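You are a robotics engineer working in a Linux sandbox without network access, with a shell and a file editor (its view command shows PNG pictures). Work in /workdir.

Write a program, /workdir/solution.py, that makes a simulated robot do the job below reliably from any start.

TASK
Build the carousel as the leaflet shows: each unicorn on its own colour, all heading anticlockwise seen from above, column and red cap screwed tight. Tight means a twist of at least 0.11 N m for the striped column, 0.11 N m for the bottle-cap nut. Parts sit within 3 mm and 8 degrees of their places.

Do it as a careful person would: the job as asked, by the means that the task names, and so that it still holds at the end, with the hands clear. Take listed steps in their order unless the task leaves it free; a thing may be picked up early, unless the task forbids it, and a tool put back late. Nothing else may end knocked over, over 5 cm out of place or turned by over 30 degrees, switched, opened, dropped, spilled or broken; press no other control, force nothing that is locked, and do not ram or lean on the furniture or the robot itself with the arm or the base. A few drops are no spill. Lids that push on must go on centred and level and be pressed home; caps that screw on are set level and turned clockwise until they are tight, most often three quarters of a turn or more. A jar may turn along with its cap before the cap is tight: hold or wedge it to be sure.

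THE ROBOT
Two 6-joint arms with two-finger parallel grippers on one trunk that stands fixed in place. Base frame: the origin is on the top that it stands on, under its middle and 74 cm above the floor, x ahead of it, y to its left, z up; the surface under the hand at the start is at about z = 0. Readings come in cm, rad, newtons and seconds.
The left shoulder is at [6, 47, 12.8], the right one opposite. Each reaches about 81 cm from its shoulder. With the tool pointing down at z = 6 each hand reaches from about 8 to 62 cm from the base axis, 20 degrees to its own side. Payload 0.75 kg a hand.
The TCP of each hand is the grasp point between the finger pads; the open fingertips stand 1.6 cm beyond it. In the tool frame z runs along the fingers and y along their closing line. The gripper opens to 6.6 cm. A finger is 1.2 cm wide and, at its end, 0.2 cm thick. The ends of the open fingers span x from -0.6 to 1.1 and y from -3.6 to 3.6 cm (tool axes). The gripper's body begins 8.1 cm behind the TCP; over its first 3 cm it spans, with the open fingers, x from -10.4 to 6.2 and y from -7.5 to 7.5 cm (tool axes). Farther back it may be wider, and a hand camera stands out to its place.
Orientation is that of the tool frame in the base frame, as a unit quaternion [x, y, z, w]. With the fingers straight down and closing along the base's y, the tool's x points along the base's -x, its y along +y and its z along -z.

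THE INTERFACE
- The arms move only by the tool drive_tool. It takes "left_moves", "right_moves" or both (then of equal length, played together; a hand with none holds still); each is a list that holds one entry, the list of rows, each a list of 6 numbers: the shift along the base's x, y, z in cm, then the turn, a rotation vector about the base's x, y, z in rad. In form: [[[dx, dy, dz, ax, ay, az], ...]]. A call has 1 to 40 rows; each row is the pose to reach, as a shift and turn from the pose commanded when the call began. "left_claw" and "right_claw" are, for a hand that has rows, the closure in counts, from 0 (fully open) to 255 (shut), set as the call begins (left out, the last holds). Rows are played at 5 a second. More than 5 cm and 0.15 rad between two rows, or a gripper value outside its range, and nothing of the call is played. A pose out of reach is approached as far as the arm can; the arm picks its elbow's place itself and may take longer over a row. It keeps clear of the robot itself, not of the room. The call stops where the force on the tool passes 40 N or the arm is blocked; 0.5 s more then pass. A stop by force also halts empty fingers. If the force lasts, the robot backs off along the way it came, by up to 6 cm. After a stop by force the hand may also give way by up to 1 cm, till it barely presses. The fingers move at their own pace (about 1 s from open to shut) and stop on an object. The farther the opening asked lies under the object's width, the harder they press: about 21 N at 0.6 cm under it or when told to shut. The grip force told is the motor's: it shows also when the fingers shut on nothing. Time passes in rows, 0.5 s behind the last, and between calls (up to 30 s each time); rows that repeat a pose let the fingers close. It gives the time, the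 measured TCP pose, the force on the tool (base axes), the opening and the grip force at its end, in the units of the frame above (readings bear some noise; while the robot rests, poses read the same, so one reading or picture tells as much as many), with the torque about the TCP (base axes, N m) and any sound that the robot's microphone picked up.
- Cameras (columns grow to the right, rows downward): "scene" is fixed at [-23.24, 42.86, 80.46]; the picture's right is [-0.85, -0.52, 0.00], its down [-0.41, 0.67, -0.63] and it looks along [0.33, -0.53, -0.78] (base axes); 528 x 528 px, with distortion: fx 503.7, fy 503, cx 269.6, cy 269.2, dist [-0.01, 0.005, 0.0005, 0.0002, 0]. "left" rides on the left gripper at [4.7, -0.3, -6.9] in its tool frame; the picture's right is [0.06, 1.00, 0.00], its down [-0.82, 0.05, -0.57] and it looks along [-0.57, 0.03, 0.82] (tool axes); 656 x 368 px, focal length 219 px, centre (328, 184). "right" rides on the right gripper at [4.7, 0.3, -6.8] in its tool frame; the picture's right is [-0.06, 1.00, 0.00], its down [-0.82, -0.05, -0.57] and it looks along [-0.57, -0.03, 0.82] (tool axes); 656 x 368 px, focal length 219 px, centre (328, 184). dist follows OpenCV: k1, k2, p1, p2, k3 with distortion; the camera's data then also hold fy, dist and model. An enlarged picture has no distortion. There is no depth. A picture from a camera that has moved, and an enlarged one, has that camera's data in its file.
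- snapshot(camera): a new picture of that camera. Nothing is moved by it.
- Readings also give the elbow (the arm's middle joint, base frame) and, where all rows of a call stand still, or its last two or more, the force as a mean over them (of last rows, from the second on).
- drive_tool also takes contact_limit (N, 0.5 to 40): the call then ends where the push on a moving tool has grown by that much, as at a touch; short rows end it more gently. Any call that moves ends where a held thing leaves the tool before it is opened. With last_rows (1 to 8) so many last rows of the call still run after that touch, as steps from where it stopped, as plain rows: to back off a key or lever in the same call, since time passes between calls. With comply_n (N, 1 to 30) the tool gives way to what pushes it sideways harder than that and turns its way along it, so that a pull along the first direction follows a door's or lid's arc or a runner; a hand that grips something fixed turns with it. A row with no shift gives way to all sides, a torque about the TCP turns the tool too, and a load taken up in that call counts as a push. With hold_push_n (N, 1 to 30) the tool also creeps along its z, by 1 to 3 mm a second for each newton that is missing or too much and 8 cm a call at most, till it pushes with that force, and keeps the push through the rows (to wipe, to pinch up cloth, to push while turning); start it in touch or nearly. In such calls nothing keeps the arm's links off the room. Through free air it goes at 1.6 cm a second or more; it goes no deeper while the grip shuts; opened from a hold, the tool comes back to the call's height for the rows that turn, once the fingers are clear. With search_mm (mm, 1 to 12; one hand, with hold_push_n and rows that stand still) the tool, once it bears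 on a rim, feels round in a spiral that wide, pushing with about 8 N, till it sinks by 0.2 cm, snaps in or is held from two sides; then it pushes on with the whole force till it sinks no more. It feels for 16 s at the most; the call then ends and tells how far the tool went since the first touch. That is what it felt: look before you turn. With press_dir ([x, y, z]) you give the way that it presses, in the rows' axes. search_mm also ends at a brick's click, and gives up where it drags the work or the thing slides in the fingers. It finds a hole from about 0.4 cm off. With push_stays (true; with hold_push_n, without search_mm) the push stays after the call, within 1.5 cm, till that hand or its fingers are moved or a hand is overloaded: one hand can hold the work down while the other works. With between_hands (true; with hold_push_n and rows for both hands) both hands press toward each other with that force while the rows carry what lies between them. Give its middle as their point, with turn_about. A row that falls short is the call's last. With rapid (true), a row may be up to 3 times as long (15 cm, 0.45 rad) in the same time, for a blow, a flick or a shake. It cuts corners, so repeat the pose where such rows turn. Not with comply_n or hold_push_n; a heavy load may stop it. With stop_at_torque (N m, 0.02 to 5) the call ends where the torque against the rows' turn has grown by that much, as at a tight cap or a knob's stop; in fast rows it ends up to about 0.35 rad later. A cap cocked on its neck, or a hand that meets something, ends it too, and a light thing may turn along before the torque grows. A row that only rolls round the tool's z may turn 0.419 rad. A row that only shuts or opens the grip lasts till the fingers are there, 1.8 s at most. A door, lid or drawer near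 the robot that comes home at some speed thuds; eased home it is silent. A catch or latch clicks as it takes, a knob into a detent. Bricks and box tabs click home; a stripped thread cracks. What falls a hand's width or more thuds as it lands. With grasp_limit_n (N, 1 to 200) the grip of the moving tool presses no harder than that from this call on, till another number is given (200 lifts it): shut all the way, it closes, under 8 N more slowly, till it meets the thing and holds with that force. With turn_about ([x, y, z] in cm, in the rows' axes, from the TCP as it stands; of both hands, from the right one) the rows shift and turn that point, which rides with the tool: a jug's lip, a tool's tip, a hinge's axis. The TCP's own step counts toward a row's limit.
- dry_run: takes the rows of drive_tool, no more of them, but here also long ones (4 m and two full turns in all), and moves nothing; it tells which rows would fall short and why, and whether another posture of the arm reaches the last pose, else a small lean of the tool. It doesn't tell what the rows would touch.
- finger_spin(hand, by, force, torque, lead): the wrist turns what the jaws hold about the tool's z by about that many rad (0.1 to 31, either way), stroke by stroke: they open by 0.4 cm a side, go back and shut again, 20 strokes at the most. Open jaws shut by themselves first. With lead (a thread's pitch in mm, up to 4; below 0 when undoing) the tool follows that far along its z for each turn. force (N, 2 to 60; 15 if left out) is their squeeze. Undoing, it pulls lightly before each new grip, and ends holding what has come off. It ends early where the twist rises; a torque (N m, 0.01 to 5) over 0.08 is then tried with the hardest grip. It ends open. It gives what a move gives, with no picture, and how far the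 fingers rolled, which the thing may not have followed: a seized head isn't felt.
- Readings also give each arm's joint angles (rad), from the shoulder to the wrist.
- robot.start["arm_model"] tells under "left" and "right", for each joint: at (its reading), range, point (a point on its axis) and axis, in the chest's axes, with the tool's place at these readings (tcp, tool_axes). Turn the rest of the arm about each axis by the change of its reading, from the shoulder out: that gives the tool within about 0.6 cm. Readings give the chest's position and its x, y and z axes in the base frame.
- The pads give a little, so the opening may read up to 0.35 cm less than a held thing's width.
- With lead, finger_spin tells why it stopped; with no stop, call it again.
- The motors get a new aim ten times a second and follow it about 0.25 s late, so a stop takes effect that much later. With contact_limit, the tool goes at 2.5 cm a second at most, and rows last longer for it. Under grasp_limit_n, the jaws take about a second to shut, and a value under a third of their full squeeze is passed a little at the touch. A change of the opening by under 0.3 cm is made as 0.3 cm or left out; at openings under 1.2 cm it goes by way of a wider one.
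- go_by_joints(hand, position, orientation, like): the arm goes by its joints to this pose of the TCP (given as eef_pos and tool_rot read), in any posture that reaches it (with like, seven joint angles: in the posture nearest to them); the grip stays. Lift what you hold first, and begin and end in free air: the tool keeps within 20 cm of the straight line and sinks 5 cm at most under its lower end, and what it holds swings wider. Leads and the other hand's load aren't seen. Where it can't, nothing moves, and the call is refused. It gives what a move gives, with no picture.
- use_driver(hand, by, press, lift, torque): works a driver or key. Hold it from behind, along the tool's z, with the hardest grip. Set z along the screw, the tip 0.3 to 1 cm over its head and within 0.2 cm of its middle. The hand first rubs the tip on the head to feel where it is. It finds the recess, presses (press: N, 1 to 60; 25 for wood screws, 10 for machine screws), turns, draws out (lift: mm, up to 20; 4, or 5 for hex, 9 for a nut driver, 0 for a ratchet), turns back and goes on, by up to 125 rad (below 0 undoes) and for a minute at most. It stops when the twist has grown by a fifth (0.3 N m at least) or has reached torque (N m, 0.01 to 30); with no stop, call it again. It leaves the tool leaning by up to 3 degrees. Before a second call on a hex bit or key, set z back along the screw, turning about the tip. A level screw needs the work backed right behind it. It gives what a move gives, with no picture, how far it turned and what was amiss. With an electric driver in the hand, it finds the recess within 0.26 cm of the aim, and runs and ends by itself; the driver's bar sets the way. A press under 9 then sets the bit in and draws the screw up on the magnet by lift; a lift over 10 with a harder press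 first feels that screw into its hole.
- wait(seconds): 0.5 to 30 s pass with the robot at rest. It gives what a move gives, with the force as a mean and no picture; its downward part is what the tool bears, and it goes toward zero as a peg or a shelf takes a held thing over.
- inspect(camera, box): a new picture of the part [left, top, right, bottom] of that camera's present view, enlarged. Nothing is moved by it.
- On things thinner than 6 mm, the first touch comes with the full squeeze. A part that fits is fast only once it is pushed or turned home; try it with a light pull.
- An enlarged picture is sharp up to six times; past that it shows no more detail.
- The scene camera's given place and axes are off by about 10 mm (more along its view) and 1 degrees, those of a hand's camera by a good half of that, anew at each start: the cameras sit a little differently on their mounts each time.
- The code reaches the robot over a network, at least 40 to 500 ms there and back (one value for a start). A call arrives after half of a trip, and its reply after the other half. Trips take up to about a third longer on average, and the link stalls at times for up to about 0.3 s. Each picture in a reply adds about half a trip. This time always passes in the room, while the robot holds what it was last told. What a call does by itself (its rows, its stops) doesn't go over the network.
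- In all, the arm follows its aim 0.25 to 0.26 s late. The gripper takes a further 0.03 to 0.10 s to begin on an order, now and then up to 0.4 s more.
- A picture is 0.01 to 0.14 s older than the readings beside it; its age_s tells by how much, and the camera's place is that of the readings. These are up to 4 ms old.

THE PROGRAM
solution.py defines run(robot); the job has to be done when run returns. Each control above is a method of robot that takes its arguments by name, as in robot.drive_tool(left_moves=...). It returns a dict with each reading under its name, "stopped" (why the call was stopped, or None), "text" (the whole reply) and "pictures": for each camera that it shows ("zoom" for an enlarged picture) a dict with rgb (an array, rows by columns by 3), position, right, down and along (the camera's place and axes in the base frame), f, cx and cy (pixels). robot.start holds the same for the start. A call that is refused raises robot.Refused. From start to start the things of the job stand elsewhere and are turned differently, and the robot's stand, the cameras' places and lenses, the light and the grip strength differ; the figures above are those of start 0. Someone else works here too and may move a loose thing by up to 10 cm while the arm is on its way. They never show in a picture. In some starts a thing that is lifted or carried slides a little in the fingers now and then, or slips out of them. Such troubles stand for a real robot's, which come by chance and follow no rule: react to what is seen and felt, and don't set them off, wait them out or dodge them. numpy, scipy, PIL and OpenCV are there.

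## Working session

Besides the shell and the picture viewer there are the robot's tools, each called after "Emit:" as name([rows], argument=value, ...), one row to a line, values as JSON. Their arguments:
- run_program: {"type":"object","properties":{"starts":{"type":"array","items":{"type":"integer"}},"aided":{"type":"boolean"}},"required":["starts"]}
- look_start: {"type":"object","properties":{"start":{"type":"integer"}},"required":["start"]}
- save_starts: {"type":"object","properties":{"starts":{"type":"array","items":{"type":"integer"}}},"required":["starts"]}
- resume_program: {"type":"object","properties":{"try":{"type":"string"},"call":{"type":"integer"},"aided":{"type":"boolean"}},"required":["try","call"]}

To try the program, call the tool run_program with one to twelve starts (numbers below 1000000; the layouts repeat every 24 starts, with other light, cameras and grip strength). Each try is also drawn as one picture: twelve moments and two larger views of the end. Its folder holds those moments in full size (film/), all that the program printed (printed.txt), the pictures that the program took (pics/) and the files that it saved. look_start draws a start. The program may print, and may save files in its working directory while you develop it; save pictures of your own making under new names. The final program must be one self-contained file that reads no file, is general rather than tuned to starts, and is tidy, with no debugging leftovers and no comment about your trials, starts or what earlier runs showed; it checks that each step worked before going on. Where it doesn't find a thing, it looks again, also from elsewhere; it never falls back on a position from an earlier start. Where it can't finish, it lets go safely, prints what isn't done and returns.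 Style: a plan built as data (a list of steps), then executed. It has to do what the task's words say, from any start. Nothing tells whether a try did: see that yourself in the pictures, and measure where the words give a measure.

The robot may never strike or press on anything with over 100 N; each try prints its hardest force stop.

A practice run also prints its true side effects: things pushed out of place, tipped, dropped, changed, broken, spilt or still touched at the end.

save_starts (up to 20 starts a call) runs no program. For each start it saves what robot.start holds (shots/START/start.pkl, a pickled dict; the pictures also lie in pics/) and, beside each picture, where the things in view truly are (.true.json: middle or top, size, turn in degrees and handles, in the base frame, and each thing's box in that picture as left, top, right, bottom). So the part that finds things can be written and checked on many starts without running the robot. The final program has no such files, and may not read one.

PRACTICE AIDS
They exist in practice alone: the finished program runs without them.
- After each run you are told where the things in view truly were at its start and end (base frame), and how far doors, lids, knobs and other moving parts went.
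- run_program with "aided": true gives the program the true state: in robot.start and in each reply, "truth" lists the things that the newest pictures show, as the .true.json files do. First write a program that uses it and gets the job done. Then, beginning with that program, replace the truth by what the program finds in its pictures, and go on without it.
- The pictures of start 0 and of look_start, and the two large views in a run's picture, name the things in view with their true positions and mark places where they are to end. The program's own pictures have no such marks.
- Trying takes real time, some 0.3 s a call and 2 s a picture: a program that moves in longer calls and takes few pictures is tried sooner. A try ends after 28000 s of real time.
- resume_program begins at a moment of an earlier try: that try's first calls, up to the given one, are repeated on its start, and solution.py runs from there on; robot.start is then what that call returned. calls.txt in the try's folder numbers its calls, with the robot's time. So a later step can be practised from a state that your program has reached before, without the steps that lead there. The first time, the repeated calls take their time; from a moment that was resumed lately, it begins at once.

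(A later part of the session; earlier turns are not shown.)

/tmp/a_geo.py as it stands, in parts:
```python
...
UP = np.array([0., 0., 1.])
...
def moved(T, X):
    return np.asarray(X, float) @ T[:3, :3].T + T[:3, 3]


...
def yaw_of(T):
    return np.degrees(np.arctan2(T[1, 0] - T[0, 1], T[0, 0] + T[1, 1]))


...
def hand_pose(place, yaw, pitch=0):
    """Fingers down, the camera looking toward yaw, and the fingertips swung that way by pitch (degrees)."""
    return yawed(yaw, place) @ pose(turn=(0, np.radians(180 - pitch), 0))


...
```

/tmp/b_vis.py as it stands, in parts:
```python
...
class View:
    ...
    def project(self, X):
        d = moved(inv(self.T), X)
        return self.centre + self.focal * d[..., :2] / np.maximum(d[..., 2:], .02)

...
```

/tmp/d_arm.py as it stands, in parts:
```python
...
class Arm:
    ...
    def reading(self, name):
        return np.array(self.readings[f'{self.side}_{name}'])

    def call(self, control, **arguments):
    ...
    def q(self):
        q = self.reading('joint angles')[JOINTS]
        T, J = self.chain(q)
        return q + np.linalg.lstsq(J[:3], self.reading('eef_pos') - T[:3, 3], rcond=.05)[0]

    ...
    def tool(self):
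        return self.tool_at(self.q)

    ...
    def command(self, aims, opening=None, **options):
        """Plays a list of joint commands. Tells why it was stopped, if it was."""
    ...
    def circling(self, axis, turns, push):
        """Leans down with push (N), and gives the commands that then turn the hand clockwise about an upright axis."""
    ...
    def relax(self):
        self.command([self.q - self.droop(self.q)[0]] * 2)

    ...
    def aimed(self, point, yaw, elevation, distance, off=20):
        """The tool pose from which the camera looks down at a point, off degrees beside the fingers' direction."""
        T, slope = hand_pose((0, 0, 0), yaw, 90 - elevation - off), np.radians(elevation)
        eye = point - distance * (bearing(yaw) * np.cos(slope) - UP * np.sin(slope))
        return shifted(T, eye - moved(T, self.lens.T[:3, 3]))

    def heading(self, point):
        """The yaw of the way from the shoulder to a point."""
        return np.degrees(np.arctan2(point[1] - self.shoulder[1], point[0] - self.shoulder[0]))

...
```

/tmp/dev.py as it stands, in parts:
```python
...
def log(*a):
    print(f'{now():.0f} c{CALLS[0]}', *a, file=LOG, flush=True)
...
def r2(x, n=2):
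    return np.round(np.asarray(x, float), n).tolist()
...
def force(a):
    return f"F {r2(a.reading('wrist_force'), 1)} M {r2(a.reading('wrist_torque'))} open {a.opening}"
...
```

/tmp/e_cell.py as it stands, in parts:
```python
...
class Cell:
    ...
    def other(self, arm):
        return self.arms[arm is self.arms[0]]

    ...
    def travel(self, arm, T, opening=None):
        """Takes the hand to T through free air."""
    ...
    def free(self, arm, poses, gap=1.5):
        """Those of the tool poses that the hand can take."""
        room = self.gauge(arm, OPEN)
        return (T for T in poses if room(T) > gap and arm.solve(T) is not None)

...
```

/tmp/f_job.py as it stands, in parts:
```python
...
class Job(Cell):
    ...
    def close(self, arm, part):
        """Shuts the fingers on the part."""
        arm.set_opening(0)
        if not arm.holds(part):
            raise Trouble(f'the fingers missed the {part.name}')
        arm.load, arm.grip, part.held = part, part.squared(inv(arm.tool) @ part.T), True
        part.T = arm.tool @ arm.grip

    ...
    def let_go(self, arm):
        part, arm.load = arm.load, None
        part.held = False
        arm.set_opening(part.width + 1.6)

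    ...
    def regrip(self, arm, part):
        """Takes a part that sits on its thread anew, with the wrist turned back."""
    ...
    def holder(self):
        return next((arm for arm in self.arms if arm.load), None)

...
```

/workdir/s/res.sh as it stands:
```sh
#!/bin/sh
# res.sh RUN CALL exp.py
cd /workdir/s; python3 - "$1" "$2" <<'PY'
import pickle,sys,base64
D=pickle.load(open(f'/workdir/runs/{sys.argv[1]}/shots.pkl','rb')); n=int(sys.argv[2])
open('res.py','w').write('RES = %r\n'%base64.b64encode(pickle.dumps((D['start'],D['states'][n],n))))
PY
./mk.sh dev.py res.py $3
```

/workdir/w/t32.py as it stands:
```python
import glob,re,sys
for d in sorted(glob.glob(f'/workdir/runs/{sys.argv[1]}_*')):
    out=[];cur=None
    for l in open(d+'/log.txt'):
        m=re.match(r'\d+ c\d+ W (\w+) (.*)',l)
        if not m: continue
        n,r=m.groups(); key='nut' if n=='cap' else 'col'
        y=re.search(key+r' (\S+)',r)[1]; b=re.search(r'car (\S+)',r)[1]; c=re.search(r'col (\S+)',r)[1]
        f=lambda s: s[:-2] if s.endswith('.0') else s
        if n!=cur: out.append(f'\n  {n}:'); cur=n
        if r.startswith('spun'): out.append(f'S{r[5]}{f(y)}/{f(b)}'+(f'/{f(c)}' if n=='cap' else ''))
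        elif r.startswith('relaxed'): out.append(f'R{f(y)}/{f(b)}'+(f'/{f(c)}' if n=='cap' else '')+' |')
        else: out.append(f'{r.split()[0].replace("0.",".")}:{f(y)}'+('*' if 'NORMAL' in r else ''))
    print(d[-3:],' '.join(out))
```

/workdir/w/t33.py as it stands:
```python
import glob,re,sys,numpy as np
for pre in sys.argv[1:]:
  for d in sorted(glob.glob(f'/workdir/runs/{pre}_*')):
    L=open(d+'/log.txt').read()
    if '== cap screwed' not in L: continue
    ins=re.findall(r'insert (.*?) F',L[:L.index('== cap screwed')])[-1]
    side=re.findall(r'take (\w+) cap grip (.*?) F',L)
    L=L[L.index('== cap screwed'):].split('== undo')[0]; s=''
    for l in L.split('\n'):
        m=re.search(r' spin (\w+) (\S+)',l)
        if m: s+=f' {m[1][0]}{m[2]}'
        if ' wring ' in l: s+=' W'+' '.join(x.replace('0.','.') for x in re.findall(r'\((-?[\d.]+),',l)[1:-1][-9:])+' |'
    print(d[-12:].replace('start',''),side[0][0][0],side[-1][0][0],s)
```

```bash
cd /workdir; python w/t32.py 065; python w/t32.py 064 | cut -c1-700; grep -n "class Cap" -A32 s/c_parts.py;  grep -n "class Column" -A32 s/c_parts.py; grep -n "class Canopy" -A45 s/c_parts.py
```

```text
132 
  column: R96/-85 | .17:96 .19:96 .22:96 .19:96 .19:96 .24:96 .11:96 .11:96 .12:96 .17:96 .12:96 .15:96 .19:96 .18:96 .24:96 .23:97 .27:97 .21:98 .25:98 .22:98 .24:101 .27:103 .18:105 .17:107 .16:110 .13:112 .14:114 .09:117 .08:119 .04:121 .10:124 .06:126 .06:128 .08:131 .06:133 .10:135 .05:138 R138/-84 | R102/-84 | 
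  cap: R106/-84/94 | .08:107 .10:108 .04:108 .06:109 .04:112 .04:113 .04:116 .07:117 .05:118 .07:119 .03:120 .03:121 .09:122 .06:123 .05:124 .04:124 .02:125 .07:127 .04:127 .03:129 .03:131 .05:133 .07:136 .04:138 .04:140 .02:142 .06:145 .03:147 .09:149 .03:152 .05:154 .05:157 .04:160 .03:163 .09:165 .03:168 .06:170 R170/-84/94 |
134 
  column: R129/116 | .21:129 .26:129 .29:129 .24:129 .26:130 .25:131 .27:132 .26:132 .28:133 .23:134 .26:135 .23:135 .19:136 .24:137 .23:138 .24:138 .22:140 .21:140 .23:141 .23:142 .16:145 .17:147 .16:150 .15:152 .07:154 .11:156 .04:159 .06:161 .10:163 .07:166 .12:168 .10:170 .07:173 .05:175 .07:178 .09:180 .09:-178 R-177/116 | R133/116 | 
  cap: R-83/116/129 | .06:-82 .06:-82 .02:-81 .05:-80 .08:-79 .10:-79 .12:-78 .04:-77 .05:-76 .07:-76 .06:-75 .08:-74 .06:-73 .02:-72 .06:-72 .08:-71 .08:-70 .05:-70 .02:-70 .07:-68 .08:-66 .05:-65 .07:-63 .04:-61 .04:-59 .08:-57 .03:-55 .02:-53 .02:-51 .07:-48 .04:-45 .02:-43 .06:-41 .05:-39 .06:-37 .07:-35 .10:-33 R-33/116/129 |
138 
  column: R94/179 | .07:94 .18:94 .22:94 .23:94 .26:94 .21:95 .20:96 .22:96 .17:97 .20:98 .18:99 .21:99 .20:101 .18:101 .20:102 .16:103 .19:104 .18:105 .16:106 .15:106 .10:109 .10:111 .10:113 .08:116 .03:118 .03:121 .04:123 -.00:125 .07:127 .08:130 .03:132 .03:134 .01:137 .06:139 .02:141 .07:143 .03:146 R146/180 | R96/180 | 
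  cap: R-101/180/89 | .23:-101 .21:-101 .23:-100 .25:-99 .26:-98 .28:-98 .26:-97 .24:-96 .20:-95 .25:-95 .24:-94 .23:-93 .24:-92 .24:-91 .21:-91 .18:-89 .21:-89 .23:-88 .17:-87 .14:-86 .17:-84 .16:-82 .13:-79 .09:-77 .09:-75 .06:-73 .09:-70 .10:-68 .11:-66 .03:-63 .03:-61 .07:-59 .07:-57 .06:-55 .05:-53 .11:-50 .08:-48 R-48/-180/142 |
139 
  column: R95/-7 | .04:95 .10:95 .14:95 .15:95 .17:95 .24:95 .27:95 .25:96 .22:97 .26:98 .26:98 .21:99 .24:100 .22:101 .19:101 .18:102 .16:103 .15:104 .19:105 .20:106 .17:108 .15:110 .11:113 .08:115 .05:118 .05:120 .10:122 .04:124 .06:127 .07:129 .08:131 .10:133 .02:136 .09:138 .06:141 .09:143 .14:145 R145/-6 | R95/-7 | 
  cap: R-98/-7/89 | .06:-97 .04:-96 .04:-95 .08:-94 .06:-94 .05:-93 .12:-92 .05:-91 .10:-90 .04:-89 .11:-88 .03:-87 .08:-86 .03:-85 .03:-84 .06:-83 .06:-82 .10:-81 .03:-81 .11:-79 .09:-77 .07:-74 .07:-72 .11:-65 .11:-63 .08:-60 .07:-58 .11:-55 .12:-53 .13:-50 .05:-48 .07:-46 .07:-44 .08:-42 .10:-40 .05:-37 .02:-35 R-35/-7/91 |
140 
  column: R85/169 | .20:85 .20:85 .25:86 .20:87 .20:87 .19:89 .22:89 .18:90 .18:91 .15:92 .19:92 .14:94 .21:94 .15:95 .14:96 .16:97 .12:98 .12:99 .12:100 .13:100 .08:103 .10:105 .04:107 .05:110 .00:112 .10:115 .05:117 .07:119 .07:122 .05:124 .05:126 .08:129 .05:131 .07:133 .05:136 .02:138 .02:140 R140/170 | R85/170 | 
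  cap: R-164/169/78 | .07:-163 .11:-162 .08:-162 .07:-161 .04:-160 .09:-159 .07:-158 .07:-154 .09:-153 .06:-152 .09:-151 .09:-150 .10:-149 .10:-148 .06:-146 .05:-145 .04:-144 .01:-142 .07:-141 .06:-140 .05:-138 .08:-135 .09:-133 .03:-131 .05:-128 .09:-126 .09:-124 .11:-122 .06:-120 .07:-119 .05:-116 .07:-114 .07:-111 .03:-109 .09:-107 .08:-104 .05:-103 R-103/169/86 |
141 
  column: R85/-112 | .22:86 .23:86 .28:87 .23:87 .22:88 .20:88 .23:88 .20:88 .20:88 .16:88 .16:88 .18:88 .06:88 .13:88 .17:88 .18:88 .16:88 .20:88 .20:88 .22:88 .24:90 .19:92 .24:94 .17:97 .16:99 .12:101 .11:104 .12:106 .07:108 .07:110 .08:113 .13:115 .09:118 .11:120 .07:122 .09:124 .11:126 R127/-112 | R89/-112 | 
  cap: R-117/-112/82 | .07:-117 .11:-116 .06:-115 .04:-114 .07:-113 .05:-113 .04:-112 .08:-111 -.01:-108 .06:-108 .03:-107 .05:-106 .07:-106 .03:-105 .06:-104 .03:-103 .07:-103 .05:-101 .06:-101 -.00:-100 .02:-98 .07:-96 .05:-93 .01:-91 .02:-89 .04:-87 .05:-85 .05:-83 .02:-81 .03:-78 .04:-76 .08:-74 .07:-71 .07:-69 .04:-67 .05:-65 .07:-62 R-62/-112/85 |
128 
  column: SF-63/-168 SF-21/-168 SF23/-168 SF68/-168 ST124/-167 .25:122 .19:122 .17:122 .12:122 .15:122 .15:122 .21:122 .29:122* .35:122 .24:122 .25:122 .20:122 .14:122 .21:122 .26:122 .28:122 .32:122 .25:122 .23:122 .22:122 .17:122 .20:122 .28:122 .36:122 .37:122 .35:122 .26:122 .17:122 .18:122 .20:122 .27:121 .30:121 .41:121 R121/-168 | 
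  cap: SF-25/-168/121 SF17/-168/121 SF56/-168/121 ST112/-168/121 .34:111 .29:111* .11:111 .14:111 .16:111 .23:111 .44:111 .61:111 R111/-168/121 |
131 
  column: SF-57/-25 SF-19/-25 SF25/-25 SF69/-25 SF114/-25 ST100/-24 .25:99 .28:97* .22:97 .18:97 .16:97 .11:97 .07:97 .20:97 .22:96 .26:95 .23:92 .32:91 .18:91 .21:91 .18:91 .08:91 .14:91 .23:91 .24:91 .32:91 .24:91 .23:91 .25:91 .17:91 .19:91 .24:90 .23:90 .28:90 .29:90 .26:90 .23:90 .19:90 .16:90 R90/-25 | 
  cap: SF-10/-25/90 SF28/-25/89 SF76/-25/90 ST139/-26/88 .09:136 .28:135 .19:135 .20:135 .16:135 .15:135 .11:135 .19:135 .31:135 .46:135* .51:134 R134/-27/88 |
132 
  column: SF-57/-85 SF-13/-85 SF31/-85 SF76/-85 SF121/-85 ST108/-85 .24:108 .14:106 .20:104 .17:102 .18:102 .10:102 .11:102 .16:102 .21:102 .25:101* .28:98 .20:96 .28:96 .27:96 .20:96 .20:96 .12:96 .14:96 .21:96 .25:96 .28:96 .30:96 .22:96 .26:96 .17:96 .20:96 .27:96 .32:96 .29:96 .31:96 .29:96 .23:96 .21:96 R96/-86 | 
  cap: SF-26/-86/96 SF17/-86/95 SF56/-86/95 SF108/-86/95 ST110/-86/97 .06:108 .10:106 .21:105 .22:105* .14:105 .06:105 .11:105 .27:105 .40:104 .52:104 .38:104 .31:104 .29:104 .30:104 .22:104 .17:104 .20:104 .12:104 .31:104 .31:104 .45:104 .39:104 .40:104 .35:104 .32:104 .26:104 .21:103 .22:103 .19:103 .27:103 .36:103 .43:103 .40:103 R103/-88/93 |
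134 
  column: SF-62/116 SF-17/116 SF28/116 SF73/116 ST129/116 .09:129 .15:129 .10:129 -.01:129 .07:129 .18:129 .22:129 .30:129* .21:129 .16:129 .12:128 .07:129 .11:128 .17:128 .27:128 .28:128 .24:128 .20:128 .16:128 .12:128 .09:128 .19:128 .32:128 .30:128 .30:128 .21:128 .14:128 .07:128 .20:128 .25:128 .32:128 .25:128 .24:128 R128/115 | 
  cap: SF-165/116/128 SF-131/116/128 SF-95/115/128 SF-44/115/128 ST-39/115/128 .01:-42 .05:-45 .04:-48 .06:-49 .25:-50 .20:-50 .14:-50 .10:-50 .10:-50 .31:-50 .43:-50* .54:-50 R-50/115/128 |
138 
  column: SF-57/179 SF-18/178 SF25/178 SF70/179 SF115/179 ST102/179 .20:99 .23:97 .22:94* .24:91 .33:89 .29:89 .24:89 .17:89 .16:89 .13:89 .17:89 .31:89 .34:89 .33:89 .25:89 .19:89 .24:89 .12:89 .24:89 .32:89 .35:89 .33:89 .26:89 .20:89 .20:89 .17:89 .22:89 .37:89 .40:89 .28:89 .30:89 .20:89 .19:89 R89/179 | 
  cap: SF-165/179/89 SF-124/179/89 SF-84/179/89 ST-19/177/87 .03:-20 .03:-23 .22:-23 .41:-23* .61:-23 .59:-23 R-23/177/87 |
139 
  column: SF-63/-7 SF-24/-7 SF19/-7 SF64/-7 SF110/-7 ST88/-7 .15:88 .17:88 .22:85 .21:83* .25:81 .22:79 .25:76 .31:74 .31:74 .25:74 .22:74 .16:74 .07:74 .12:74 .23:74 .32:74 .28:74 .27:74 .20:74 .16:74 .13:74 .16:74 .26:74 .31:74 .35:74 .28:74 .22:74 .17:74 .14:74 .17:74 .28:74 .36:74 .29:73 R73/-8 | 
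  cap: SF101/-8/74 SF140/-8/73 SF179/-8/73 ST-119/-7/74 .00:-121 .06:-122 .19:-122 .27:-122 .28:-122* .49:-122 .55:-122 R-122/-8/73 |
140 
  column: SF-70/169 SF-26/170 SF18/169 SF63/170 SF107/170 ST94/170 .22:92 .22:89* .21:87 .23:87 .17:87 .16:87 .16:86 .09:86 .16:86 .22:86 .22:84 .25:82 .24:80 .25:79 .22:79 .19:79 .09:79 .09:79 .14:79 .18:79 .28:79 .25:79 .25:79 .20:79 .24:79 .11:79 .21:79 .24:79 .31:79 .28:78 .27:78 .27:78 .20:78 R78/169 | 
  cap: SF44/169/79 SF76/169/79 SF105/169/79 ST-169/169/79 .06:-175 .36:-175 .39:-175* .43:-175 .36:-175 .17:-176 .20:-176 .29:-176 .33:-177 .31:-177 .32:-177 .20:-177 .15:-177 .07:-177 .13:-177 .26:-177 ST-174/167/79 .22:-175 .32:-176* .51:-177 .33:-177 .20:-177 .31:-177 .24:-177 .20:-177 .16:-177 .14:-177 .02:-177 .19:-177 .33:-177 .43:-177 .43:-177 R-177/166/76 |
141 
  column: SF-66/-114 SF-21/-114 SF23/-113 SF68/-113 SF113/-113 ST94/-113 .13:94 .18:92 .17:91 .26:88 .22:86* .25:83 .27:81 .27:81 .28:81 .22:81 .10:81 .09:81 .14:81 .28:81 .28:81 .31:81 .28:81 .24:81 .16:81 .13:81 .20:81 .29:81 .34:81 .33:81 .31:81 .23:81 .20:81 .18:81 .26:81 .26:80 .41:80 .39:80 .31:80 R80/-114 | 
  cap: SF85/-114/80 SF125/-114/80 SF171/-114/80 ST-125/-114/82 .15:-127 .28:-129 .35:-129* .28:-129 .21:-129 .15:-129 .03:-129 .24:-129 .38:-129 .54:-130 .63:-130 R-130/-114/80 |
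212:class Cap(Part):
213-    name, solids, level, lean = 'cap', [(1.5, 0, 1.4)], 18.07, .3
214-    width, hold, pitches, thread, bite = 3, (.3, 1, .95), [0, 15, 30, 37], .4, .22
215-    spots = [(rings(4, (.4, 1.4), (1.1, 1.4)), 'red', 1), (rings(10, (2.6, .7)), '!red', .9)]
216-
217-    def edges(self, eye):
218-        return [rounded_rim(1.47, 1.4, .1, eye, 50, 'ribs', '!red'), circle(1.5, 0, 50, 'ribs', '!red').facing(eye),
219-                *flanks(1.5, .1, 1.2, eye, 12, 'ribs', '!red')]
220-
221-
222-class Unicorn(Part):
223-    """A flat figure on a stick, heading along its x."""
224-    turns, width, hold, asides = range(0, 360, 15), .35, (.35, .8, 4.1), [4.5, -4.5]
225-    flat, play, wobble = True, ((.3, .03, .3), (.008, .06, .008)), (.06, .06, .15)
226-    feel, bite = [(0, -.15), (.3, -.2), (-.3, -.25), (.3, -.3), (0, -.35), (0, -1.1)], .6
227-    # Runs of its rim: paint, half the thickness, corners (x, z).
228-    rim = [('wood', .145, [(-.45, 3.3), (-.45, .14), (-.3, 0), (.3, 0), (.45, .14)]),
229-           ('coat', .2, [(.45, 3.32), (.71, 2.28), (.91, 2.18), (1.11, 2.29), (1.03, 3.3), (1.48, 3.16), (1.39, 2.42),
230-                         (1.58, 2.26), (1.79, 2.37), (1.92, 3.38), (1.4, 3.74), (1.49, 4.03), (1.42, 4.63),
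231-                         (1.58, 5.13), (2.21, 4.95), (2.43, 5.12), (2.42, 5.41)]),
232-           ('horn', .145, [(1.73, 5.94), (2.06, 7.11)]),
233-           ('coat', .2, [(1.42, 6.13), (1.15, 6.12), (.93, 6.53)]),
234-           ('grey', .155, [(.91, 6.2), (.68, 6.08)]),
235-           ('coat', .2, [(-.06, 4.94), (-1.12, 4.83)]),
236-           ('grey', .155, [(-1.47, 4.69), (-2.21, 4.59), (-2.4, 4.34), (-2.28, 3.33), (-2.1, 3.33), (-1.82, 4.08)]),
237-           ('coat', .2, [(-1.68, 4.17), (-1.65, 3.87), (-1.54, 3.49), (-2.14, 2.4), (-1.99, 2.19), (-1.75, 2.21),
238-                         (-1.09, 3.32)])]
239-    solids = [(.45, 0, 3.3), (.8, 2.2, 4.8, -1.6, 0), (.8, 3.3, 5.5), (.8, 2.2, 7.1, 1.6, 0)]
240-
241-    def __init__(self, colour):
242-        super().__init__()
243-        self.colour, self.name = colour, f'{colour} unicorn'
244-        self.corners = np.array([(x, 0, z) for _, _, run in self.rim for x, z in run])
176:class Column(Part):
177-    name, solids, level = 'column', [(1.25, 0, 8.5), (STUD, 8.5, 12.4)], 6.5
178-    width, hold, thread = 2.5, (.25, 0, 7), .5
179-    side = np.outer(np.linspace(.8, 6.5, 13), UP)
180-    spots = [(side, 'purple', .6), (side, '!purple', .3), (rings(8, (.9, 8.5)), 'wood', .9),
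181-             (rings(10, (2.4, 8.5)), '!purple', .85)]
182-
183-    def edges(self, eye):
184-        return [circle(1.235, 8.5, 40, 'wood'), circle(1.235, 0, 40, 'wood', weight=.5).facing(eye, 1, .05),
185-                *flanks(1.255, .6, 8, eye, 40, 'purple white'), *stud_outline(8.5, 12.4, eye)]
186-
187-
188-class Canopy(Part):
189-    name, level = 'canopy', 13.27
190-    width, hold, pitches, feel, bite = 2.7, (.35, 1, 4.15), [15, 25], [(0, -2.7)], 2.2
191-    solids = [(7.2, 0, .96), (5.2, .96, 1.7), (3.2, 1.7, 2.5), (1.348, 2.5, 4.8)]
192-    roof = np.r_[rings(17, (3.5, 2.4)), rings(23, (6.3, 1.3))]
193-    spots = [(roof, 'pink', .6), (roof, '!pink', .35), (roof, 'pink white', 1), (rings(6, (.95, 4.8)), 'wood ribs', .9),
194-             (rings(14, (8.3, .5)), '!pink', 1)]
195-
196-    def edges(self, eye):
197-        apex, slope, stripes = 3.7 * UP, .381, 'pink white'
198-        rim, distance = circle(7.2, .96, 120, stripes, '!pink'), max(norm(eye[:2]), 1e-6)
199-        rim.shown &= slope * rim.out @ eye + eye[2] > apex[2]
200-        edges = [rim, circle(7.2, 0, 90, stripes, '!pink').facing(eye, 1, .3),
201-                 *flanks(7.2, .05, .7, eye, 14, stripes, '!pink'), circle(1.348, 4.8, 40, 'wood'),
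202-                 circle(1.348, 3.19, 30, 'wood', stripes, weight=.5).facing(eye),
203-                 *flanks(1.348, 3.4, 4.7, eye, 6, 'wood', '!wood'), *bore_outline(4.8)]
204-        cosine = (apex[2] - eye[2]) / slope / distance
205-        for sign in (-1, 1) if abs(cosine) < .9 else ():
206-            u = bearing(np.degrees(np.arctan2(eye[1], eye[0]) + sign * np.arccos(cosine)))
207-            down = u - slope * UP
208-            edges.append(line(apex + 1.6 * down, apex + 7 * down, 24, unit(slope * u + UP), stripes, '!pink'))
188:class Canopy(Part):
189-    name, level = 'canopy', 13.27
190-    width, hold, pitches, feel, bite = 2.7, (.35, 1, 4.15), [15, 25], [(0, -2.7)], 2.2
191-    solids = [(7.2, 0, .96), (5.2, .96, 1.7), (3.2, 1.7, 2.5), (1.348, 2.5, 4.8)]
192-    roof = np.r_[rings(17, (3.5, 2.4)), rings(23, (6.3, 1.3))]
193-    spots = [(roof, 'pink', .6), (roof, '!pink', .35), (roof, 'pink white', 1), (rings(6, (.95, 4.8)), 'wood ribs', .9),
194-             (rings(14, (8.3, .5)), '!pink', 1)]
195-
196-    def edges(self, eye):
197-        apex, slope, stripes = 3.7 * UP, .381, 'pink white'
198-        rim, distance = circle(7.2, .96, 120, stripes, '!pink'), max(norm(eye[:2]), 1e-6)
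199-        rim.shown &= slope * rim.out @ eye + eye[2] > apex[2]
200-        edges = [rim, circle(7.2, 0, 90, stripes, '!pink').facing(eye, 1, .3),
201-                 *flanks(7.2, .05, .7, eye, 14, stripes, '!pink'), circle(1.348, 4.8, 40, 'wood'),
202-                 circle(1.348, 3.19, 30, 'wood', stripes, weight=.5).facing(eye),
203-                 *flanks(1.348, 3.4, 4.7, eye, 6, 'wood', '!wood'), *bore_outline(4.8)]
204-        cosine = (apex[2] - eye[2]) / slope / distance
205-        for sign in (-1, 1) if abs(cosine) < .9 else ():
206-            u = bearing(np.degrees(np.arctan2(eye[1], eye[0]) + sign * np.arccos(cosine)))
207-            down = u - slope * UP
208-            edges.append(line(apex + 1.6 * down, apex + 7 * down, 24, unit(slope * u + UP), stripes, '!pink'))
209-        return edges
210-
211-
212-class Cap(Part):
213-    name, solids, level, lean = 'cap', [(1.5, 0, 1.4)], 18.07, .3
214-    width, hold, pitches, thread, bite = 3, (.3, 1, .95), [0, 15, 30, 37], .4, .22
215-    spots = [(rings(4, (.4, 1.4), (1.1, 1.4)), 'red', 1), (rings(10, (2.6, .7)), '!red', .9)]
216-
217-    def edges(self, eye):
218-        return [rounded_rim(1.47, 1.4, .1, eye, 50, 'ribs', '!red'), circle(1.5, 0, 50, 'ribs', '!red').facing(eye),
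219-                *flanks(1.5, .1, 1.2, eye, 12, 'ribs', '!red')]
220-
221-
222-class Unicorn(Part):
223-    """A flat figure on a stick, heading along its x."""
224-    turns, width, hold, asides = range(0, 360, 15), .35, (.35, .8, 4.1), [4.5, -4.5]
225-    flat, play, wobble = True, ((.3, .03, .3), (.008, .06, .008)), (.06, .06, .15)
226-    feel, bite = [(0, -.15), (.3, -.2), (-.3, -.25), (.3, -.3), (0, -.35), (0, -1.1)], .6
227-    # Runs of its rim: paint, half the thickness, corners (x, z).
228-    rim = [('wood', .145, [(-.45, 3.3), (-.45, .14), (-.3, 0), (.3, 0), (.45, .14)]),
229-           ('coat', .2, [(.45, 3.32), (.71, 2.28), (.91, 2.18), (1.11, 2.29), (1.03, 3.3), (1.48, 3.16), (1.39, 2.42),
230-                         (1.58, 2.26), (1.79, 2.37), (1.92, 3.38), (1.4, 3.74), (1.49, 4.03), (1.42, 4.63),
231-                         (1.58, 5.13), (2.21, 4.95), (2.43, 5.12), (2.42, 5.41)]),
232-           ('horn', .145, [(1.73, 5.94), (2.06, 7.11)]),
233-           ('coat', .2, [(1.42, 6.13), (1.15, 6.12), (.93, 6.53)]),
```

```bash
cd /workdir; python w/t33.py 057 058 062 063 065 | cut -c1-200; for s in 138 141; do grep -n "regrip\|check_seat cap\|spin \|wring\|STOPPED" runs/065_start$s/log.txt | cut -c1-330 | tail -14; done
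```

```text
057_100 l r  F2.79 F2.79 F2.79 T-0.27 W.06 .07 .05 .06 .06 .05 .03 .01 .08 | T0.15 W.19 .72 .66 |
057_101 l r  F2.79 F2.79 F2.79 F2.79 T-2.74 W.07 .19 .32 .14 .17 .2 .15 .21 .47 |
057_102 l r  F2.79 F2.8 F2.79 F2.79 T-0.09 W.05 .13 .1 .14 .07 .11 .15 .27 .4 |
057_103 l r  F2.79 F2.79 F2.79 F2.79 T-0.42 W.13 .14 .14 .13 .26 .33 |
057_104 l r  F2.79 F2.79 F2.79 F2.79 T-0.93 W.06 .14 .02 .05 .09 .2 .09 .06 .07 | T-1.46 W.27 .38 |
057_105 l r  F2.79 F2.79 F2.79 F2.79 T-2.73 W.04 .27 .38 |
057_106 l r  F2.79 F2.8 F2.79 T2.57 W.07 .16 .26 .23 |
057_119 r r  F2.79 F2.79 F2.79 F2.79 T-1.4 W.09 .1 .03 .07 .18 .2 .17 .3 .47 |
/057_96 l r  F2.79 F2.79 F2.79 F2.78 T-2.74 W.08 .19 .21 .17 .1 .12 .31 .39 |
/057_97 l l  F-2.79 F-2.79 F-2.79 T0.42 W.04 .04 .06 .05 .06 .02 .08 .09 .07 | T-0.29 W.49 .56 |
/057_98 l r  F2.79 F2.8 F2.79 T2.73 W.13 .01 .17 .34 .37 |
/057_99 l r  F2.78 F2.79 F2.78 F2.78 T-1.67 W.06 .1 .07 .15 .18 .26 .42 |
058_107 l r  F2.8 F2.79 F2.79 F2.78 T-2.74 W.05 .06 .29 .19 .12 .11 .15 .38 .58 |
058_108 l l  F-2.79 F-2.79 F-2.79 T-2.58 W.1 .05 .53 .75 |
058_109 l r  F2.79 F2.79 F2.79 F2.79 T-2.46 W.2 .29 |
058_110 l r  F2.79 F2.79 F2.79 T2.76 W.27 .26 |
058_111 l l  F-2.79 F-2.79 F-2.8 T-2.49 W.32 .32 |
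058_112 l r  F2.79 F2.79 F2.79 T2.73 W.13 .05 .09 .28 .44 |
058_113 l r  F2.79 F2.79 F2.79 T2.49 W.31 .57 |
058_114 l r  F2.79 F2.8 F2.79 F2.78 T-2.74 W.04 .03 .04 .12 .11 .1 .1 .28 .47 |
058_115 l r  F2.79 F2.79 F2.79 T2.75 W.25 .2 .08 .03 .17 .32 .47 |
058_116 l l  F-2.78 F-2.78 F-2.78 F-2.79 T2.75 W.1 .19 .21 .1 .08 .18 .26 .52 |
058_117 l r  F2.79 F2.79 F2.79 F2.79 T-2.77 W.06 .08 .26 .26 |
058_118 l r  F2.79 F2.79 F2.8 F2.8 T-1.19 W.2 .16 .07 .13 .24 .16 .15 .24 .34 |
062_120 l r  F2.77 F2.77 F2.77 F2.78 T-2.73 W.09 .07 .08 .22 .2 |
062_121 l l  F-2.79 F-2.79 F-2.79 F-2.79 T2.76 W.08 .08 .41 .36 |
062_122 l r  F2.79 F2.79 F2.79 T-0.19 W.12 .07 .09 .09 .07 .05 .08 .1 .08 | T0.11 W.06 .06 .26 .26 |
062_123 l l  F-2.79 F-2.79 F-2.79 F-2.79 T2.72 W.28 .53 |
062_124 l l  F-2.79 F-2.79 F-2.79 T-2.65 W.07 .05 .25 .36 |
062_125 l r  F2.79 F2.79 F2.79 F2.79 T-1.42 W.09 .1 .09 .14 .2 .11 .16 .26 .3 |
062_126 l r  F2.78 F2.79 F2.79 T2.64 W.09 .07 .54 .55 |
062_127 l r  F2.79 F2.79 F2.79 T2.69 W.04 .41 .62 |
062_129 l r  F2.79 F2.79 F2.78 T2.63 W.06 .13 .33 .45 |
062_130 l r  F2.79 F2.79 F2.79 F2.78 T-2.73 W.09 .07 .07 .11 .19 .19 .22 .29 |
062_143 r r  F2.79 F2.79 F2.79 F2.78 T-2.61 W.03 .43 .4 |
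063_128 l r  F2.79 F2.79 F2.79 T2.75 W.33 .23 |
063_131 l r  F2.8 F2.8 F2.8 T2.49 W.14 .09 .03 .22 .22 |
063_132 l l  F-2.78 F-2.79 F-2.79 T-2.77 W.16 -.01 .16 .21 .25 |
063_133 l r  F2.8 F2.8 F2.79 T-0.34 W.08 .07 .01 .06 .07 .03 .05 .04 .03 | T-0.16 W.1 .15 .08 .08 .07 .43 .43 |
063_134 l r  F2.79 F2.79 F2.79 F2.79 T-0.95 W.09 .07 .21 .19 .13 -.01 .17 .23 .38 |
063_135 l l  F-2.79 F-2.79 F-2.79 T-2.77 W.52 .64 |
063_136 l r  F2.79 F2.8 F2.79 F2.78 T-2.75 W.07 .24 .36 |
063_137 l r  F2.8 F2.8 F2.8 F2.8 T-2.48 W.05 .01 .32 .51 |
063_138 l r  F2.78 F2.79 F2.78 T2.59 W.01 .16 .33 .53 |
063_139 l r  F2.79 F2.79 F2.79 T2.59 W.03 .1 .35 .58 |
063_140 l l  F-2.79 F-2.79 F-2.79 F-2.79 T2.61 W.11 -.0 .15 .11 .12 .1 .11 .26 .32 |
063_141 l r  F2.79 F2.79 F2.78 F2.78 T-0.79 W.11 .1 .06 .07 .08 .12 .19 .46 .21 |
065_132 l r  F2.79 F2.79 F2.79 T2.77 W.23 .21 |
065_134 l r  F2.79 F2.79 F2.79 F2.79 T-2.6 W.06 .3 .4 |
065_138 l l  F2.79 F2.79 F2.79 F2.79 T-1.21 W.19 .2 .35 .36 |
065_139 l r  F2.79 F2.79 F2.79 T2.75 W.23 .27 |
065_140 l l  F-2.79 F-2.79 F-2.78 T-2.75 W.14 .16 .11 .07 .1 .18 .36 .46 |
065_141 l l  F-2.77 F-2.78 F-2.78 T-2.74 W.07 .11 .4 .65 |
271:721 c411 spin False 2.79 push 15.00
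274:734 c418 regrip [17.85, -0.13, 18.5] yaw -0.0 tilt [0.0, -0.0] TRUE [17.8, -0.1, 19.0] -133.0 0
276:746 c422 spin False 2.79 push 15.00
279:758 c429 regrip [17.92, -0.08, 18.41] yaw -0.0 tilt [0.0, -0.0] TRUE [17.8, -0.1, 18.9] -93.0 0
281:770 c433 spin False 2.79 push 15.00
284:780 c439 regrip [17.94, -0.08, 18.28] yaw -0.0 tilt [0.1, -0.0] TRUE [17.9, 0.0, 18.8] -54.0 0
286:792 c443 spin False 2.79 push 15.00
289:803 c449 regrip [17.91, -0.13, 18.21] yaw 0.0 tilt [0.0, -0.0] TRUE [17.8, -0.1, 18.7] -5.0 0
290:808 c451 STOPPED right ['carry_out', 'carry_out', 'screw', 'spin', 'command'] stopped in row 12 (right hand): the torque grew by the amount asked; the commanded pose is now the measured one F [-2.2, -6.9, -0.2] M [0.34, 0.02, -0.26] open 2.93 []
292:810 c453 spin True -1.21 push 15.00
295:816 c458 regrip [17.93, -0.12, 18.24] yaw -0.0 tilt [-0.1, 0.1] TRUE [17.9, -0.1, 18.7] -96.0 0
297:822 c464 wring 0.35 [(-0.0, -2.789), (0.19, -2.756), (0.2, -2.709), (0.35, -2.667), (0.36, -2.609), (0.02, -2.608)]
303:839 c473 check_seat cap 1x[#84 sh 0.90 sup 59 d [-0.02, 0.05, 0.05] [-1.6, 0.8, -0.0]] [17.96, -0.33, 18.14] yaw -15.0 tilt [-0.2, 0.4] TRUE [17.9, -0.1, 18.7] -101.0 0 base TRUE [17.9, -0.1, 3.8] 180.0 0
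312:864 c487 regrip [17.7, -0.13, 18.21] yaw -0.0 tilt [0.2, 0.1] TRUE [17.9, -0.1, 18.7] -101.0 0
209:580 c341 wring 0.23 [(-0.04, -2.789), (0.16, -2.747), (0.26, -2.707), (0.23, -2.653), (0.03, -2.651)]
267:705 c408 check_seat cap 1x[#75 sh 0.89 sup 57 d [0.0, -0.03, 0.05] [1.5, -0.7, -0.0]] [16.29, -2.29, 18.44] yaw -28.6 tilt [-0.0, -0.1] TRUE [16.4, -2.3, 19.1] 77.0 0 base TRUE [16.4, -2.3, 3.8] -112.0 0
275:746 c425 spin False -2.77 push 15.00
278:757 c431 regrip [16.46, -2.3, 18.56] yaw 0.0 tilt [0.1, -0.0] TRUE [16.4, -2.2, 19.0] 113.0 0
280:769 c435 spin False -2.78 push 15.00
283:782 c442 regrip [16.4, -2.2, 18.42] yaw -0.0 tilt [0.1, -0.0] TRUE [16.3, -2.1, 18.9] 153.0 0
285:796 c446 spin False -2.78 push 15.00
288:804 c451 regrip [16.37, -2.23, 18.32] yaw -0.0 tilt [-0.1, 0.0] TRUE [16.3, -2.1, 18.8] -161.0 0
289:818 c454 STOPPED left ['carry_out', 'carry_out', 'screw', 'spin', 'command'] stopped in row 16 (left hand): the torque grew by the amount asked; the commanded pose is now the measured one F [-0.2, 2.9, -0.1] M [0.22, 0.0, -0.15] open 2.92 []
291:820 c456 spin True -2.74 push 15.00
294:828 c461 regrip [16.74, -2.11, 18.24] yaw 0.0 tilt [0.1, -0.0] TRUE [16.7, -2.0, 18.7] -116.0 0
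296:835 c467 wring 0.4 [(0.05, 2.775), (0.07, 2.737), (0.11, 2.69), (0.4, 2.655), (0.65, 2.616), (0.03, 2.616)]
302:850 c476 check_seat cap 1x[#83 sh 0.99 sup 64 d [-0.01, -0.02, 0.07] [0.7, -0.8, 0.0]] [16.58, -1.91, 18.0] yaw -30.0 tilt [-0.0, 0.0] TRUE [16.6, -1.9, 18.7] -117.0 0 base TRUE [16.6, -1.9, 3.8] -112.0 0
311:876 c491 regrip [16.7, -1.5, 18.28] yaw -0.0 tilt [-0.0, -0.0] TRUE [16.6, -1.9, 18.7] -117.0 0
```

```bash
cd /workdir; sed -n 95,175p s/c_parts.py; sed -n 1,120p s/e_cell.py
```

```text
        for r, low, high, x, y in self.cylinders:
            enter, leave = np.sort([(z - X[:, 2]) / rise for z in (low + shrink, high - shrink)], axis=0).clip(0, 1)
            off = X[:, :2] - [x, y]
            nearest = np.clip(-(off * way[:, :2]).sum(1) / (norm(way[:, :2]) ** 2 + 1e-9), enter, leave)
            hidden |= (leave > enter) & (norm(off + way[:, :2] * nearest[:, None]) < r - shrink)
        return hidden

    def outline(self, eye):
        edges = merged(self.edges(eye))
        hidden = self.hides(np.concatenate([edge.X for edge in edges]), eye, OWN_SHRINK)
        for edge, gone in zip(edges, np.split(hidden, np.cumsum([len(edge.X) for edge in edges]))):
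            edge.shown &= ~gone
        return edges


class Base(Part):
    name, solids = 'base', [(8, 0, 1.8), (7.7, 1.8, 2.2), (7.18, 2.2, 2.7), (6.9, 2.7, 3.03), (STUD + .15, 3.03, 7.6)]
    spots = [(rings(6, (3, 3), (6, 3)), 'wood', 1), (rings(16, (7.4, 2.2)), 'wood', 1),
             (rings(20, (9.2, 1.5)), '!wood', .85)]

    def edges(self, eye):
        upper = rounded_rim(7.18, 3.03, .44, eye, 90, 'wood', '!wood')
        behind = upper.X + (upper.X - eye) * ((upper.X[:, 2] - 2.1) / (eye[2] - upper.X[:, 2]))[:, None]
        upper.shown &= norm(behind[:, :2]) > 8
        return [rounded_rim(8, 2.2, .445, eye, 90, 'wood', '!wood'), upper,
                circle(7.18, 2.2, 70, 'wood', 'wood', weight=.3).facing(eye, 1, .3),
                circle(STUD, 3.03, 12, '!wood', 'wood', weight=.5).facing(eye)] + stud_outline(3.03, 7.6, eye)

    def outline(self, eye):
        edges = self.edges(eye)
        for edge in edges[:3]:
            edge.shown &= ~self.hides(edge.X, eye, OWN_SHRINK)
        return edges


class Spacer(Part):
    name, solids, level, lean = 'spacer', [(1.3, 0, 1.4)], 3.03, .3
    width, hold, pitches = 2.6, (.35, 1, .95), [0, 15, 30]
    spots = [(rings(6, (.2, 1.25)), 'hole', .9), (rings(10, (.95, 1.4)), 'wood', 1),
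             (rings(10, (.95, 1.4)), '!hole', .9)]

    def edges(self, eye):
        return [circle(1.3, 1.4, 50, 'wood'), circle(1.3, 0, 50, 'wood', weight=.4).facing(eye, 1, .1),
                *flanks(1.3, .1, 1.3, eye, 8, 'wood'), *bore_outline(1.4)]


class Deck(Part):
    name, level, turns = 'deck', 4.43, range(0, 360, 15)
    width, hold, pitches = 2.8, (.35, 1, 1.45), [0, 15]
    solids = [(7, 0, FLOOR), (1.4, FLOOR, 2)] + [
        (.56, FLOOR, SLOT_TOP, *moved(yawed(72 * k), [SLOT_RADIUS, y, 0])[:2]) for k in range(5) for y in (-.35, .35)]
    spots = [(np.array([r * bearing(72 * k + a) + FLOOR * UP for r in (2.8, 5.9) for a in (-22, 22)]),
              colour + ' glare', 1) for k, colour in enumerate(COLOURS)]

    @staticmethod
    def slot(colour):
        """Where the unicorn of that colour stands on the deck."""
        return yawed(72 * COLOURS.index(colour)) @ yawed(90, (SLOT_RADIUS, 0, .4))

    def edges(self, eye):
        edges = [circle(7, FLOOR, 70, 'white', '!white', weight=.3).facing(eye, -1),
                 circle(7, 0, 70, 'grey', weight=.3).facing(eye, 1, .3), circle(1.4, 2, 40, 'wood'), *bore_outline(2)]
        half = np.pi / 5 - .037
        for k, colour in enumerate(COLOURS):
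            middle, u, v = 2 * np.pi * k / 5, bearing(72 * k), bearing(72 * k + 90)
            mouth, paint = u * SLOT_RADIUS + SLOT_TOP * UP, colour + ' glare'
            edges.append(circle(6.8, FLOOR, 20, paint, '!' + colour, arc=(middle - .93 * half, middle + .93 * half)))
            for sign in (-1, 1):
                spoke = bearing(np.degrees(middle + sign * half))
                edges.append(line(2 * spoke + FLOOR * UP, 6.5 * spoke + FLOOR * UP, 14, sign * np.cross(UP, spoke),
                                  paint, '!' + colour))
                for out, along, n in ((.172 * u, .38 * v, 8), (.476 * v, .12 * u, 3)):
                    side = mouth + sign * out
                    edges.append(line(side - along, side + along, n, sign * unit(out), 'any', paint, darker=1))
                for out, along, n in ((.495 * u, .7 * v, 10), (.8 * v, .42 * u, 6)):
                    side = mouth + sign * out
                    edges.append(line(side - along, side + along, n, sign * unit(out), paint, paint,
                                      darker=-1).facing(eye, 1, .2))
        return edges




# ---------------------------------------------------------------- the table and the ways about it

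BOARD = .6  # the top of the boards that the parts lie on

# How the left hand looks at the base: turn from its heading, elevation and distance. The right one mirrors that.
BASE_VIEWS = [(0, 60, 28), (0, 45, 38), (50, 58, 24), (0, 82, 21), (-55, 60, 24), (-130, 88, 24), (110, 80, 26),
              (0, 55, 26)]
# How it looks over its side of the table: at x and y, toward which yaw and from which elevation.
TABLE_VIEWS = [(12, 22, -90, 68), (10, 25, -175, 60), (12, 26, 90, 75), (18, 24, -5, 60)]


class Cell:
    """Both arms, and what is known of the parts on the table."""

    def __init__(self, robot):
        readings = dict(robot.start)
        self.arms = [Arm(robot, readings, side) for side in ('left', 'right')]
        self.base, self.deck, self.canopy, self.column = Base(), Deck(), Canopy(), Column()
        self.unicorns, self.cap, self.spacer = [Unicorn(colour) for colour in COLOURS], Cap(), Spacer()
        self.parts = [self.base, self.deck, self.canopy, self.column, *self.unicorns, self.cap, self.spacer]
        self.fixtures = [Trunk()]
        self.fixtures[0].T = pose()
        self.built = [self.base]

    def other(self, arm):
        return self.arms[arm is self.arms[0]]

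    def known(self, *but):
        return [part for part in self.parts + self.fixtures if part.T is not None and part not in but]

    def gauge(self, arm, opening, skip=(), moving=True):
        """A function that tells how far the hand keeps from all else at a tool pose.

        For a hand that is moving, its load, the table and the other arm count as well."""
        load = arm.load if moving else None
        cloud = [moved(part.T, part.skin) for part in self.known(load, *skip)] + [self.other(arm).body()] * moving
        own = hand_pieces(opening) + ([moved(arm.grip, load.skin)] if load else [])
        cloud, own = np.concatenate(cloud), np.concatenate(own)
        ground = BOARD + (12.4 if self.column.T is None else 1.5) if moving else -9

        def room(T):
            near, X = moved(inv(T), cloud[norm(cloud - moved(T, [0, 0, -7])) < 20]), moved(T, own)
            leaflet = np.maximum(30 + X[:, 2] / 3 - X[:, 0], X[:, 2] - 27.5).min()
            gaps = [4, X[:, 2].min() - ground, leaflet if leaflet > 1 else np.exp((leaflet - 1) / 6)]
            if len(near):
                gaps.append(hand_distance(near, opening).min())
                gaps += [load.distance(moved(inv(arm.grip), near)).min()] if load else []
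            return min(gaps)
        return room

    def rest_pose(self, arm):
        return hand_pose((19, 28 * arm.sign, 24), -70 * arm.sign)

    def way(self, arm, goal, room):
        """Joint readings along a short way to the goal that keeps clear of everything, or None."""
        start = arm.q
        ends = [(end[:3, 3], room(end)) for end in (arm.tool_at(start), arm.tool_at(goal))]

        @cache
        def sweep(a, b):
            """The least share of the wanted gap that the hand keeps from a to b, and its path, slow where narrow."""
            worst, path, done, rows, gap = 1, [], 0, arm.rows(a, b), room(arm.tool_at(np.array(a)))
            while done < rows and worst > .3 and norm(np.subtract(b, a)) > .01:
                done = min(done + np.clip(gap / 2.5, .35, 1), rows)
                path.append(a + np.subtract(b, a) * done / rows)
                there = arm.tool_at(path[-1])
                gap, wanted = room(there), min(2.5, *(.8 * had + .2 * norm(there[:3, 3] - end) for end, had in ends))
                worst = min(worst, (gap + .01) / (max(wanted, 0) + .01))
            return worst, path

        def around(q, *distances):
            """Postures above and beside this one, each after the cost of going there."""
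            steps = [far * way for far in distances for way in (UP, *unit(ring(6) + .6 * UP))[:7 if far else 1]]
            return [(2 * norm(step) - step[2], tuple(p)) for step in steps
                    for p in [arm.solve(shifted(arm.tool_at(q), step), q)] if p is not None]

        best, way, first, last = .3, None, around(start, 0, 2, 4, 8, 13), around(goal, 0, 2, 4, 8, 13)
        vias = [(0, []), (15, [tuple(arm.solve(self.rest_pose(arm)))])]
        vias += [(cost + 8, [q]) for cost, q in around((start + goal) / 2, 10)]
        for _, stops in sorted((a + b + c, [tuple(start), p, *via, q, tuple(goal)])
                               for a, p in first for b, q in last for c, via in vias):
            legs = list(zip(stops, stops[1:]))
            if best < 1 and all(sweep(*leg)[0] > best for leg in legs[-1:] + legs):
                best, way = min(sweep(*leg)[0] for leg in legs), [q for leg in legs for q in sweep(*leg)[1]] or [goal]
        return way

    def travel(self, arm, T, opening=None):
        """Takes the hand to T through free air."""
        goal = arm.solve(T)
        way = None if goal is None else self.way(arm, goal, self.gauge(arm, opening or arm.opening))
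        if way is None:
            raise Trouble(f'there is no free way for the {arm.side} hand')
        arm.trim *= 0
        if arm.play(way, opening=opening) or norm(gap_to(arm.tool, T)[:3]) > 3.5:
            raise Trouble(f'the {arm.side} hand was held up on its way')

    def rest(self, arm):
        if norm(gap_to(arm.tool, self.rest_pose(arm))) > 3:
            self.travel(arm, self.rest_pose(arm))

    def free(self, arm, poses, gap=1.5):
        """Those of the tool poses that the hand can take."""
        room = self.gauge(arm, OPEN)
        return (T for T in poses if room(T) > gap and arm.solve(T) is not None)

    # ------------------------------------------------------------ seeing

    def look(self, arm, at=None):
        """A view with the other hand masked as well."""
        view, other = arm.look(at), self.other(arm)
        for piece in hand_pieces(other.opening):
            view.cover(moved(other.tool, piece))
        return view

    def outline(self, parts, T):
        """The outline of these parts in the frame T, without what other parts hide, as a function of the eye."""
        bodies = [(part, inv(T) @ part.T) for part in self.known()]
```

```bash
cd /workdir/w; cat > x_lib.py <<'E'

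def tru(c, arm):
    seen = {}
    for cam in (c.other(arm).side, arm.side, 'scene'):
        for x in arm.call('snapshot', camera=cam)['truth']:
            seen[x['name']] = x
        if all(any(n in k for k in seen) for n in ('nut', 'striped canopy', 'column', 'carousel base')):
            break
    g = lambda n: next((x for k, x in seen.items() if n in k), None)
    Y.update({n[-4:]: g(n)['yaw'] for n in ('nut', 'striped canopy', 'column', 'carousel base') if g(n)})
    return ' '.join(f"{n[-4:]} {x['yaw']:.0f}" + (f" {x['centre']}" if n in ('nut', 'carousel base') else '') + (f" t{x['tilt']}" if x['tilt'] else '') if x else f'{n[-4:]} -' for n in ('nut', 'striped canopy', 'column', 'carousel base') for x in [g(n)])
Y = {}
def grip_at(c, arm, part, q):
    arm.wind_back = lambda: arm.command([np.r_[arm.aim[:5], arm.clockwise * q]])
    c.regrip(arm, part)
    del arm.wind_back
def twist(arm):
    return -arm.reading('wrist_torque') @ arm.tool[:3, 2]
def turn(c, arm, part, angle, push, step=.14, **k):
    aims = arm.circling(part.place * [1, 1, 0], np.linspace(0, angle, int(abs(angle) / step) + 2), push)
    st = arm.command(aims, **k)
    log('TURN', f'{np.degrees(angle):.0f} push {push} step {step} stop {bool(st)} tw {twist(arm):.2f} Fz {arm.reading("wrist_force")[2]} q {np.degrees(arm.q[5] * arm.clockwise):.0f}', tru(c, arm))
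    arm.relax()
def sweep(c, arm, part, push, sign, limit, n, step=.015):
    out = []
    for aim in arm.circling(part.place * [1, 1, 0], sign * np.arange(0, (n + 1) * step, step), push):
        arm.command([aim] * 2)
        out.append(f'{twist(arm):.2f}'.replace('0.', '.'))
        if sign * twist(arm) > limit:
            break
    log('SW', f'push {push} x{np.degrees(sign * step):.1f}', ' '.join(out), f'Fz {arm.reading("wrist_force")[2]} q {np.degrees(arm.q[5] * arm.clockwise):.0f}', tru(c, arm))
    arm.relax()
def zoom(c, arm, part, name):
    w = c.other(arm)
    p = part.place * [1, 1, 0] + 18.2 * UP
    size = np.array([656, 368])
    uv = w.lens.project(moved(inv(w.tool), p))
    r = w.call('inspect', camera=w.side, box=[int(b) for b in np.r_[uv - [45, 30], uv + [45, 30]]])
    cv2.imwrite(f'z_{name}.png', r['pictures']['zoom']['rgb'][..., ::-1])
def side_view(c, arm, part, elev=(4, 10)):
    w = c.other(arm)
    p = part.place * [1, 1, 0] + 18 * UP
    poses = [w.aimed(p, yaw, e, d, off) for e in elev for d in (15, 18, 22) for yaw in w.heading(p) + np.array([0, 15, -15, 30, -30, 45, -45]) for off in (20, 30, 10, 40)]
    T = next(c.free(w, poses, 2.5))
    c.travel(w, T)
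    log('watcher', r2(w.tool[:3, 3]), r2(w.tool[:3, 2]))
    return yaw_of(hand_pose((0, 0, 0), 0)) 
E
cat > x_e1.py <<'E'
def experiment(c):
    part = c.part = c.cap
    arm = c.holder()
    side_view(c, arm, part)
    log(tru(c, arm))
    c.let_go(arm); zoom(c, arm, part, '0free'); c.close(arm, part)
    turn(c, arm, part, -np.pi, 8)
    c.let_go(arm); zoom(c, arm, part, '1free'); c.close(arm, part)
    for push in (0, 15, 30):
        arm.circling(part.place * [1, 1, 0], [0, 0], push)
        arm.command([arm.aim] * 3)
        log('push', push, force(arm))
        zoom(c, arm, part, f'2push{push}')
        arm.relax()
    grip_at(c, arm, part, -2.8)
    log(tru(c, arm))
    turn(c, arm, part, 5.5, 15, .4 / 3)
    zoom(c, arm, part, '3')
    grip_at(c, arm, part, 0)
    sweep(c, arm, part, 12, -1, .5, 10, .03)
E
cat x_lib.py x_e1.py > x_run.py; cd ../s; ./res.sh 066_start141 469 ../w/x_run.py
```

```text
(no output)
```

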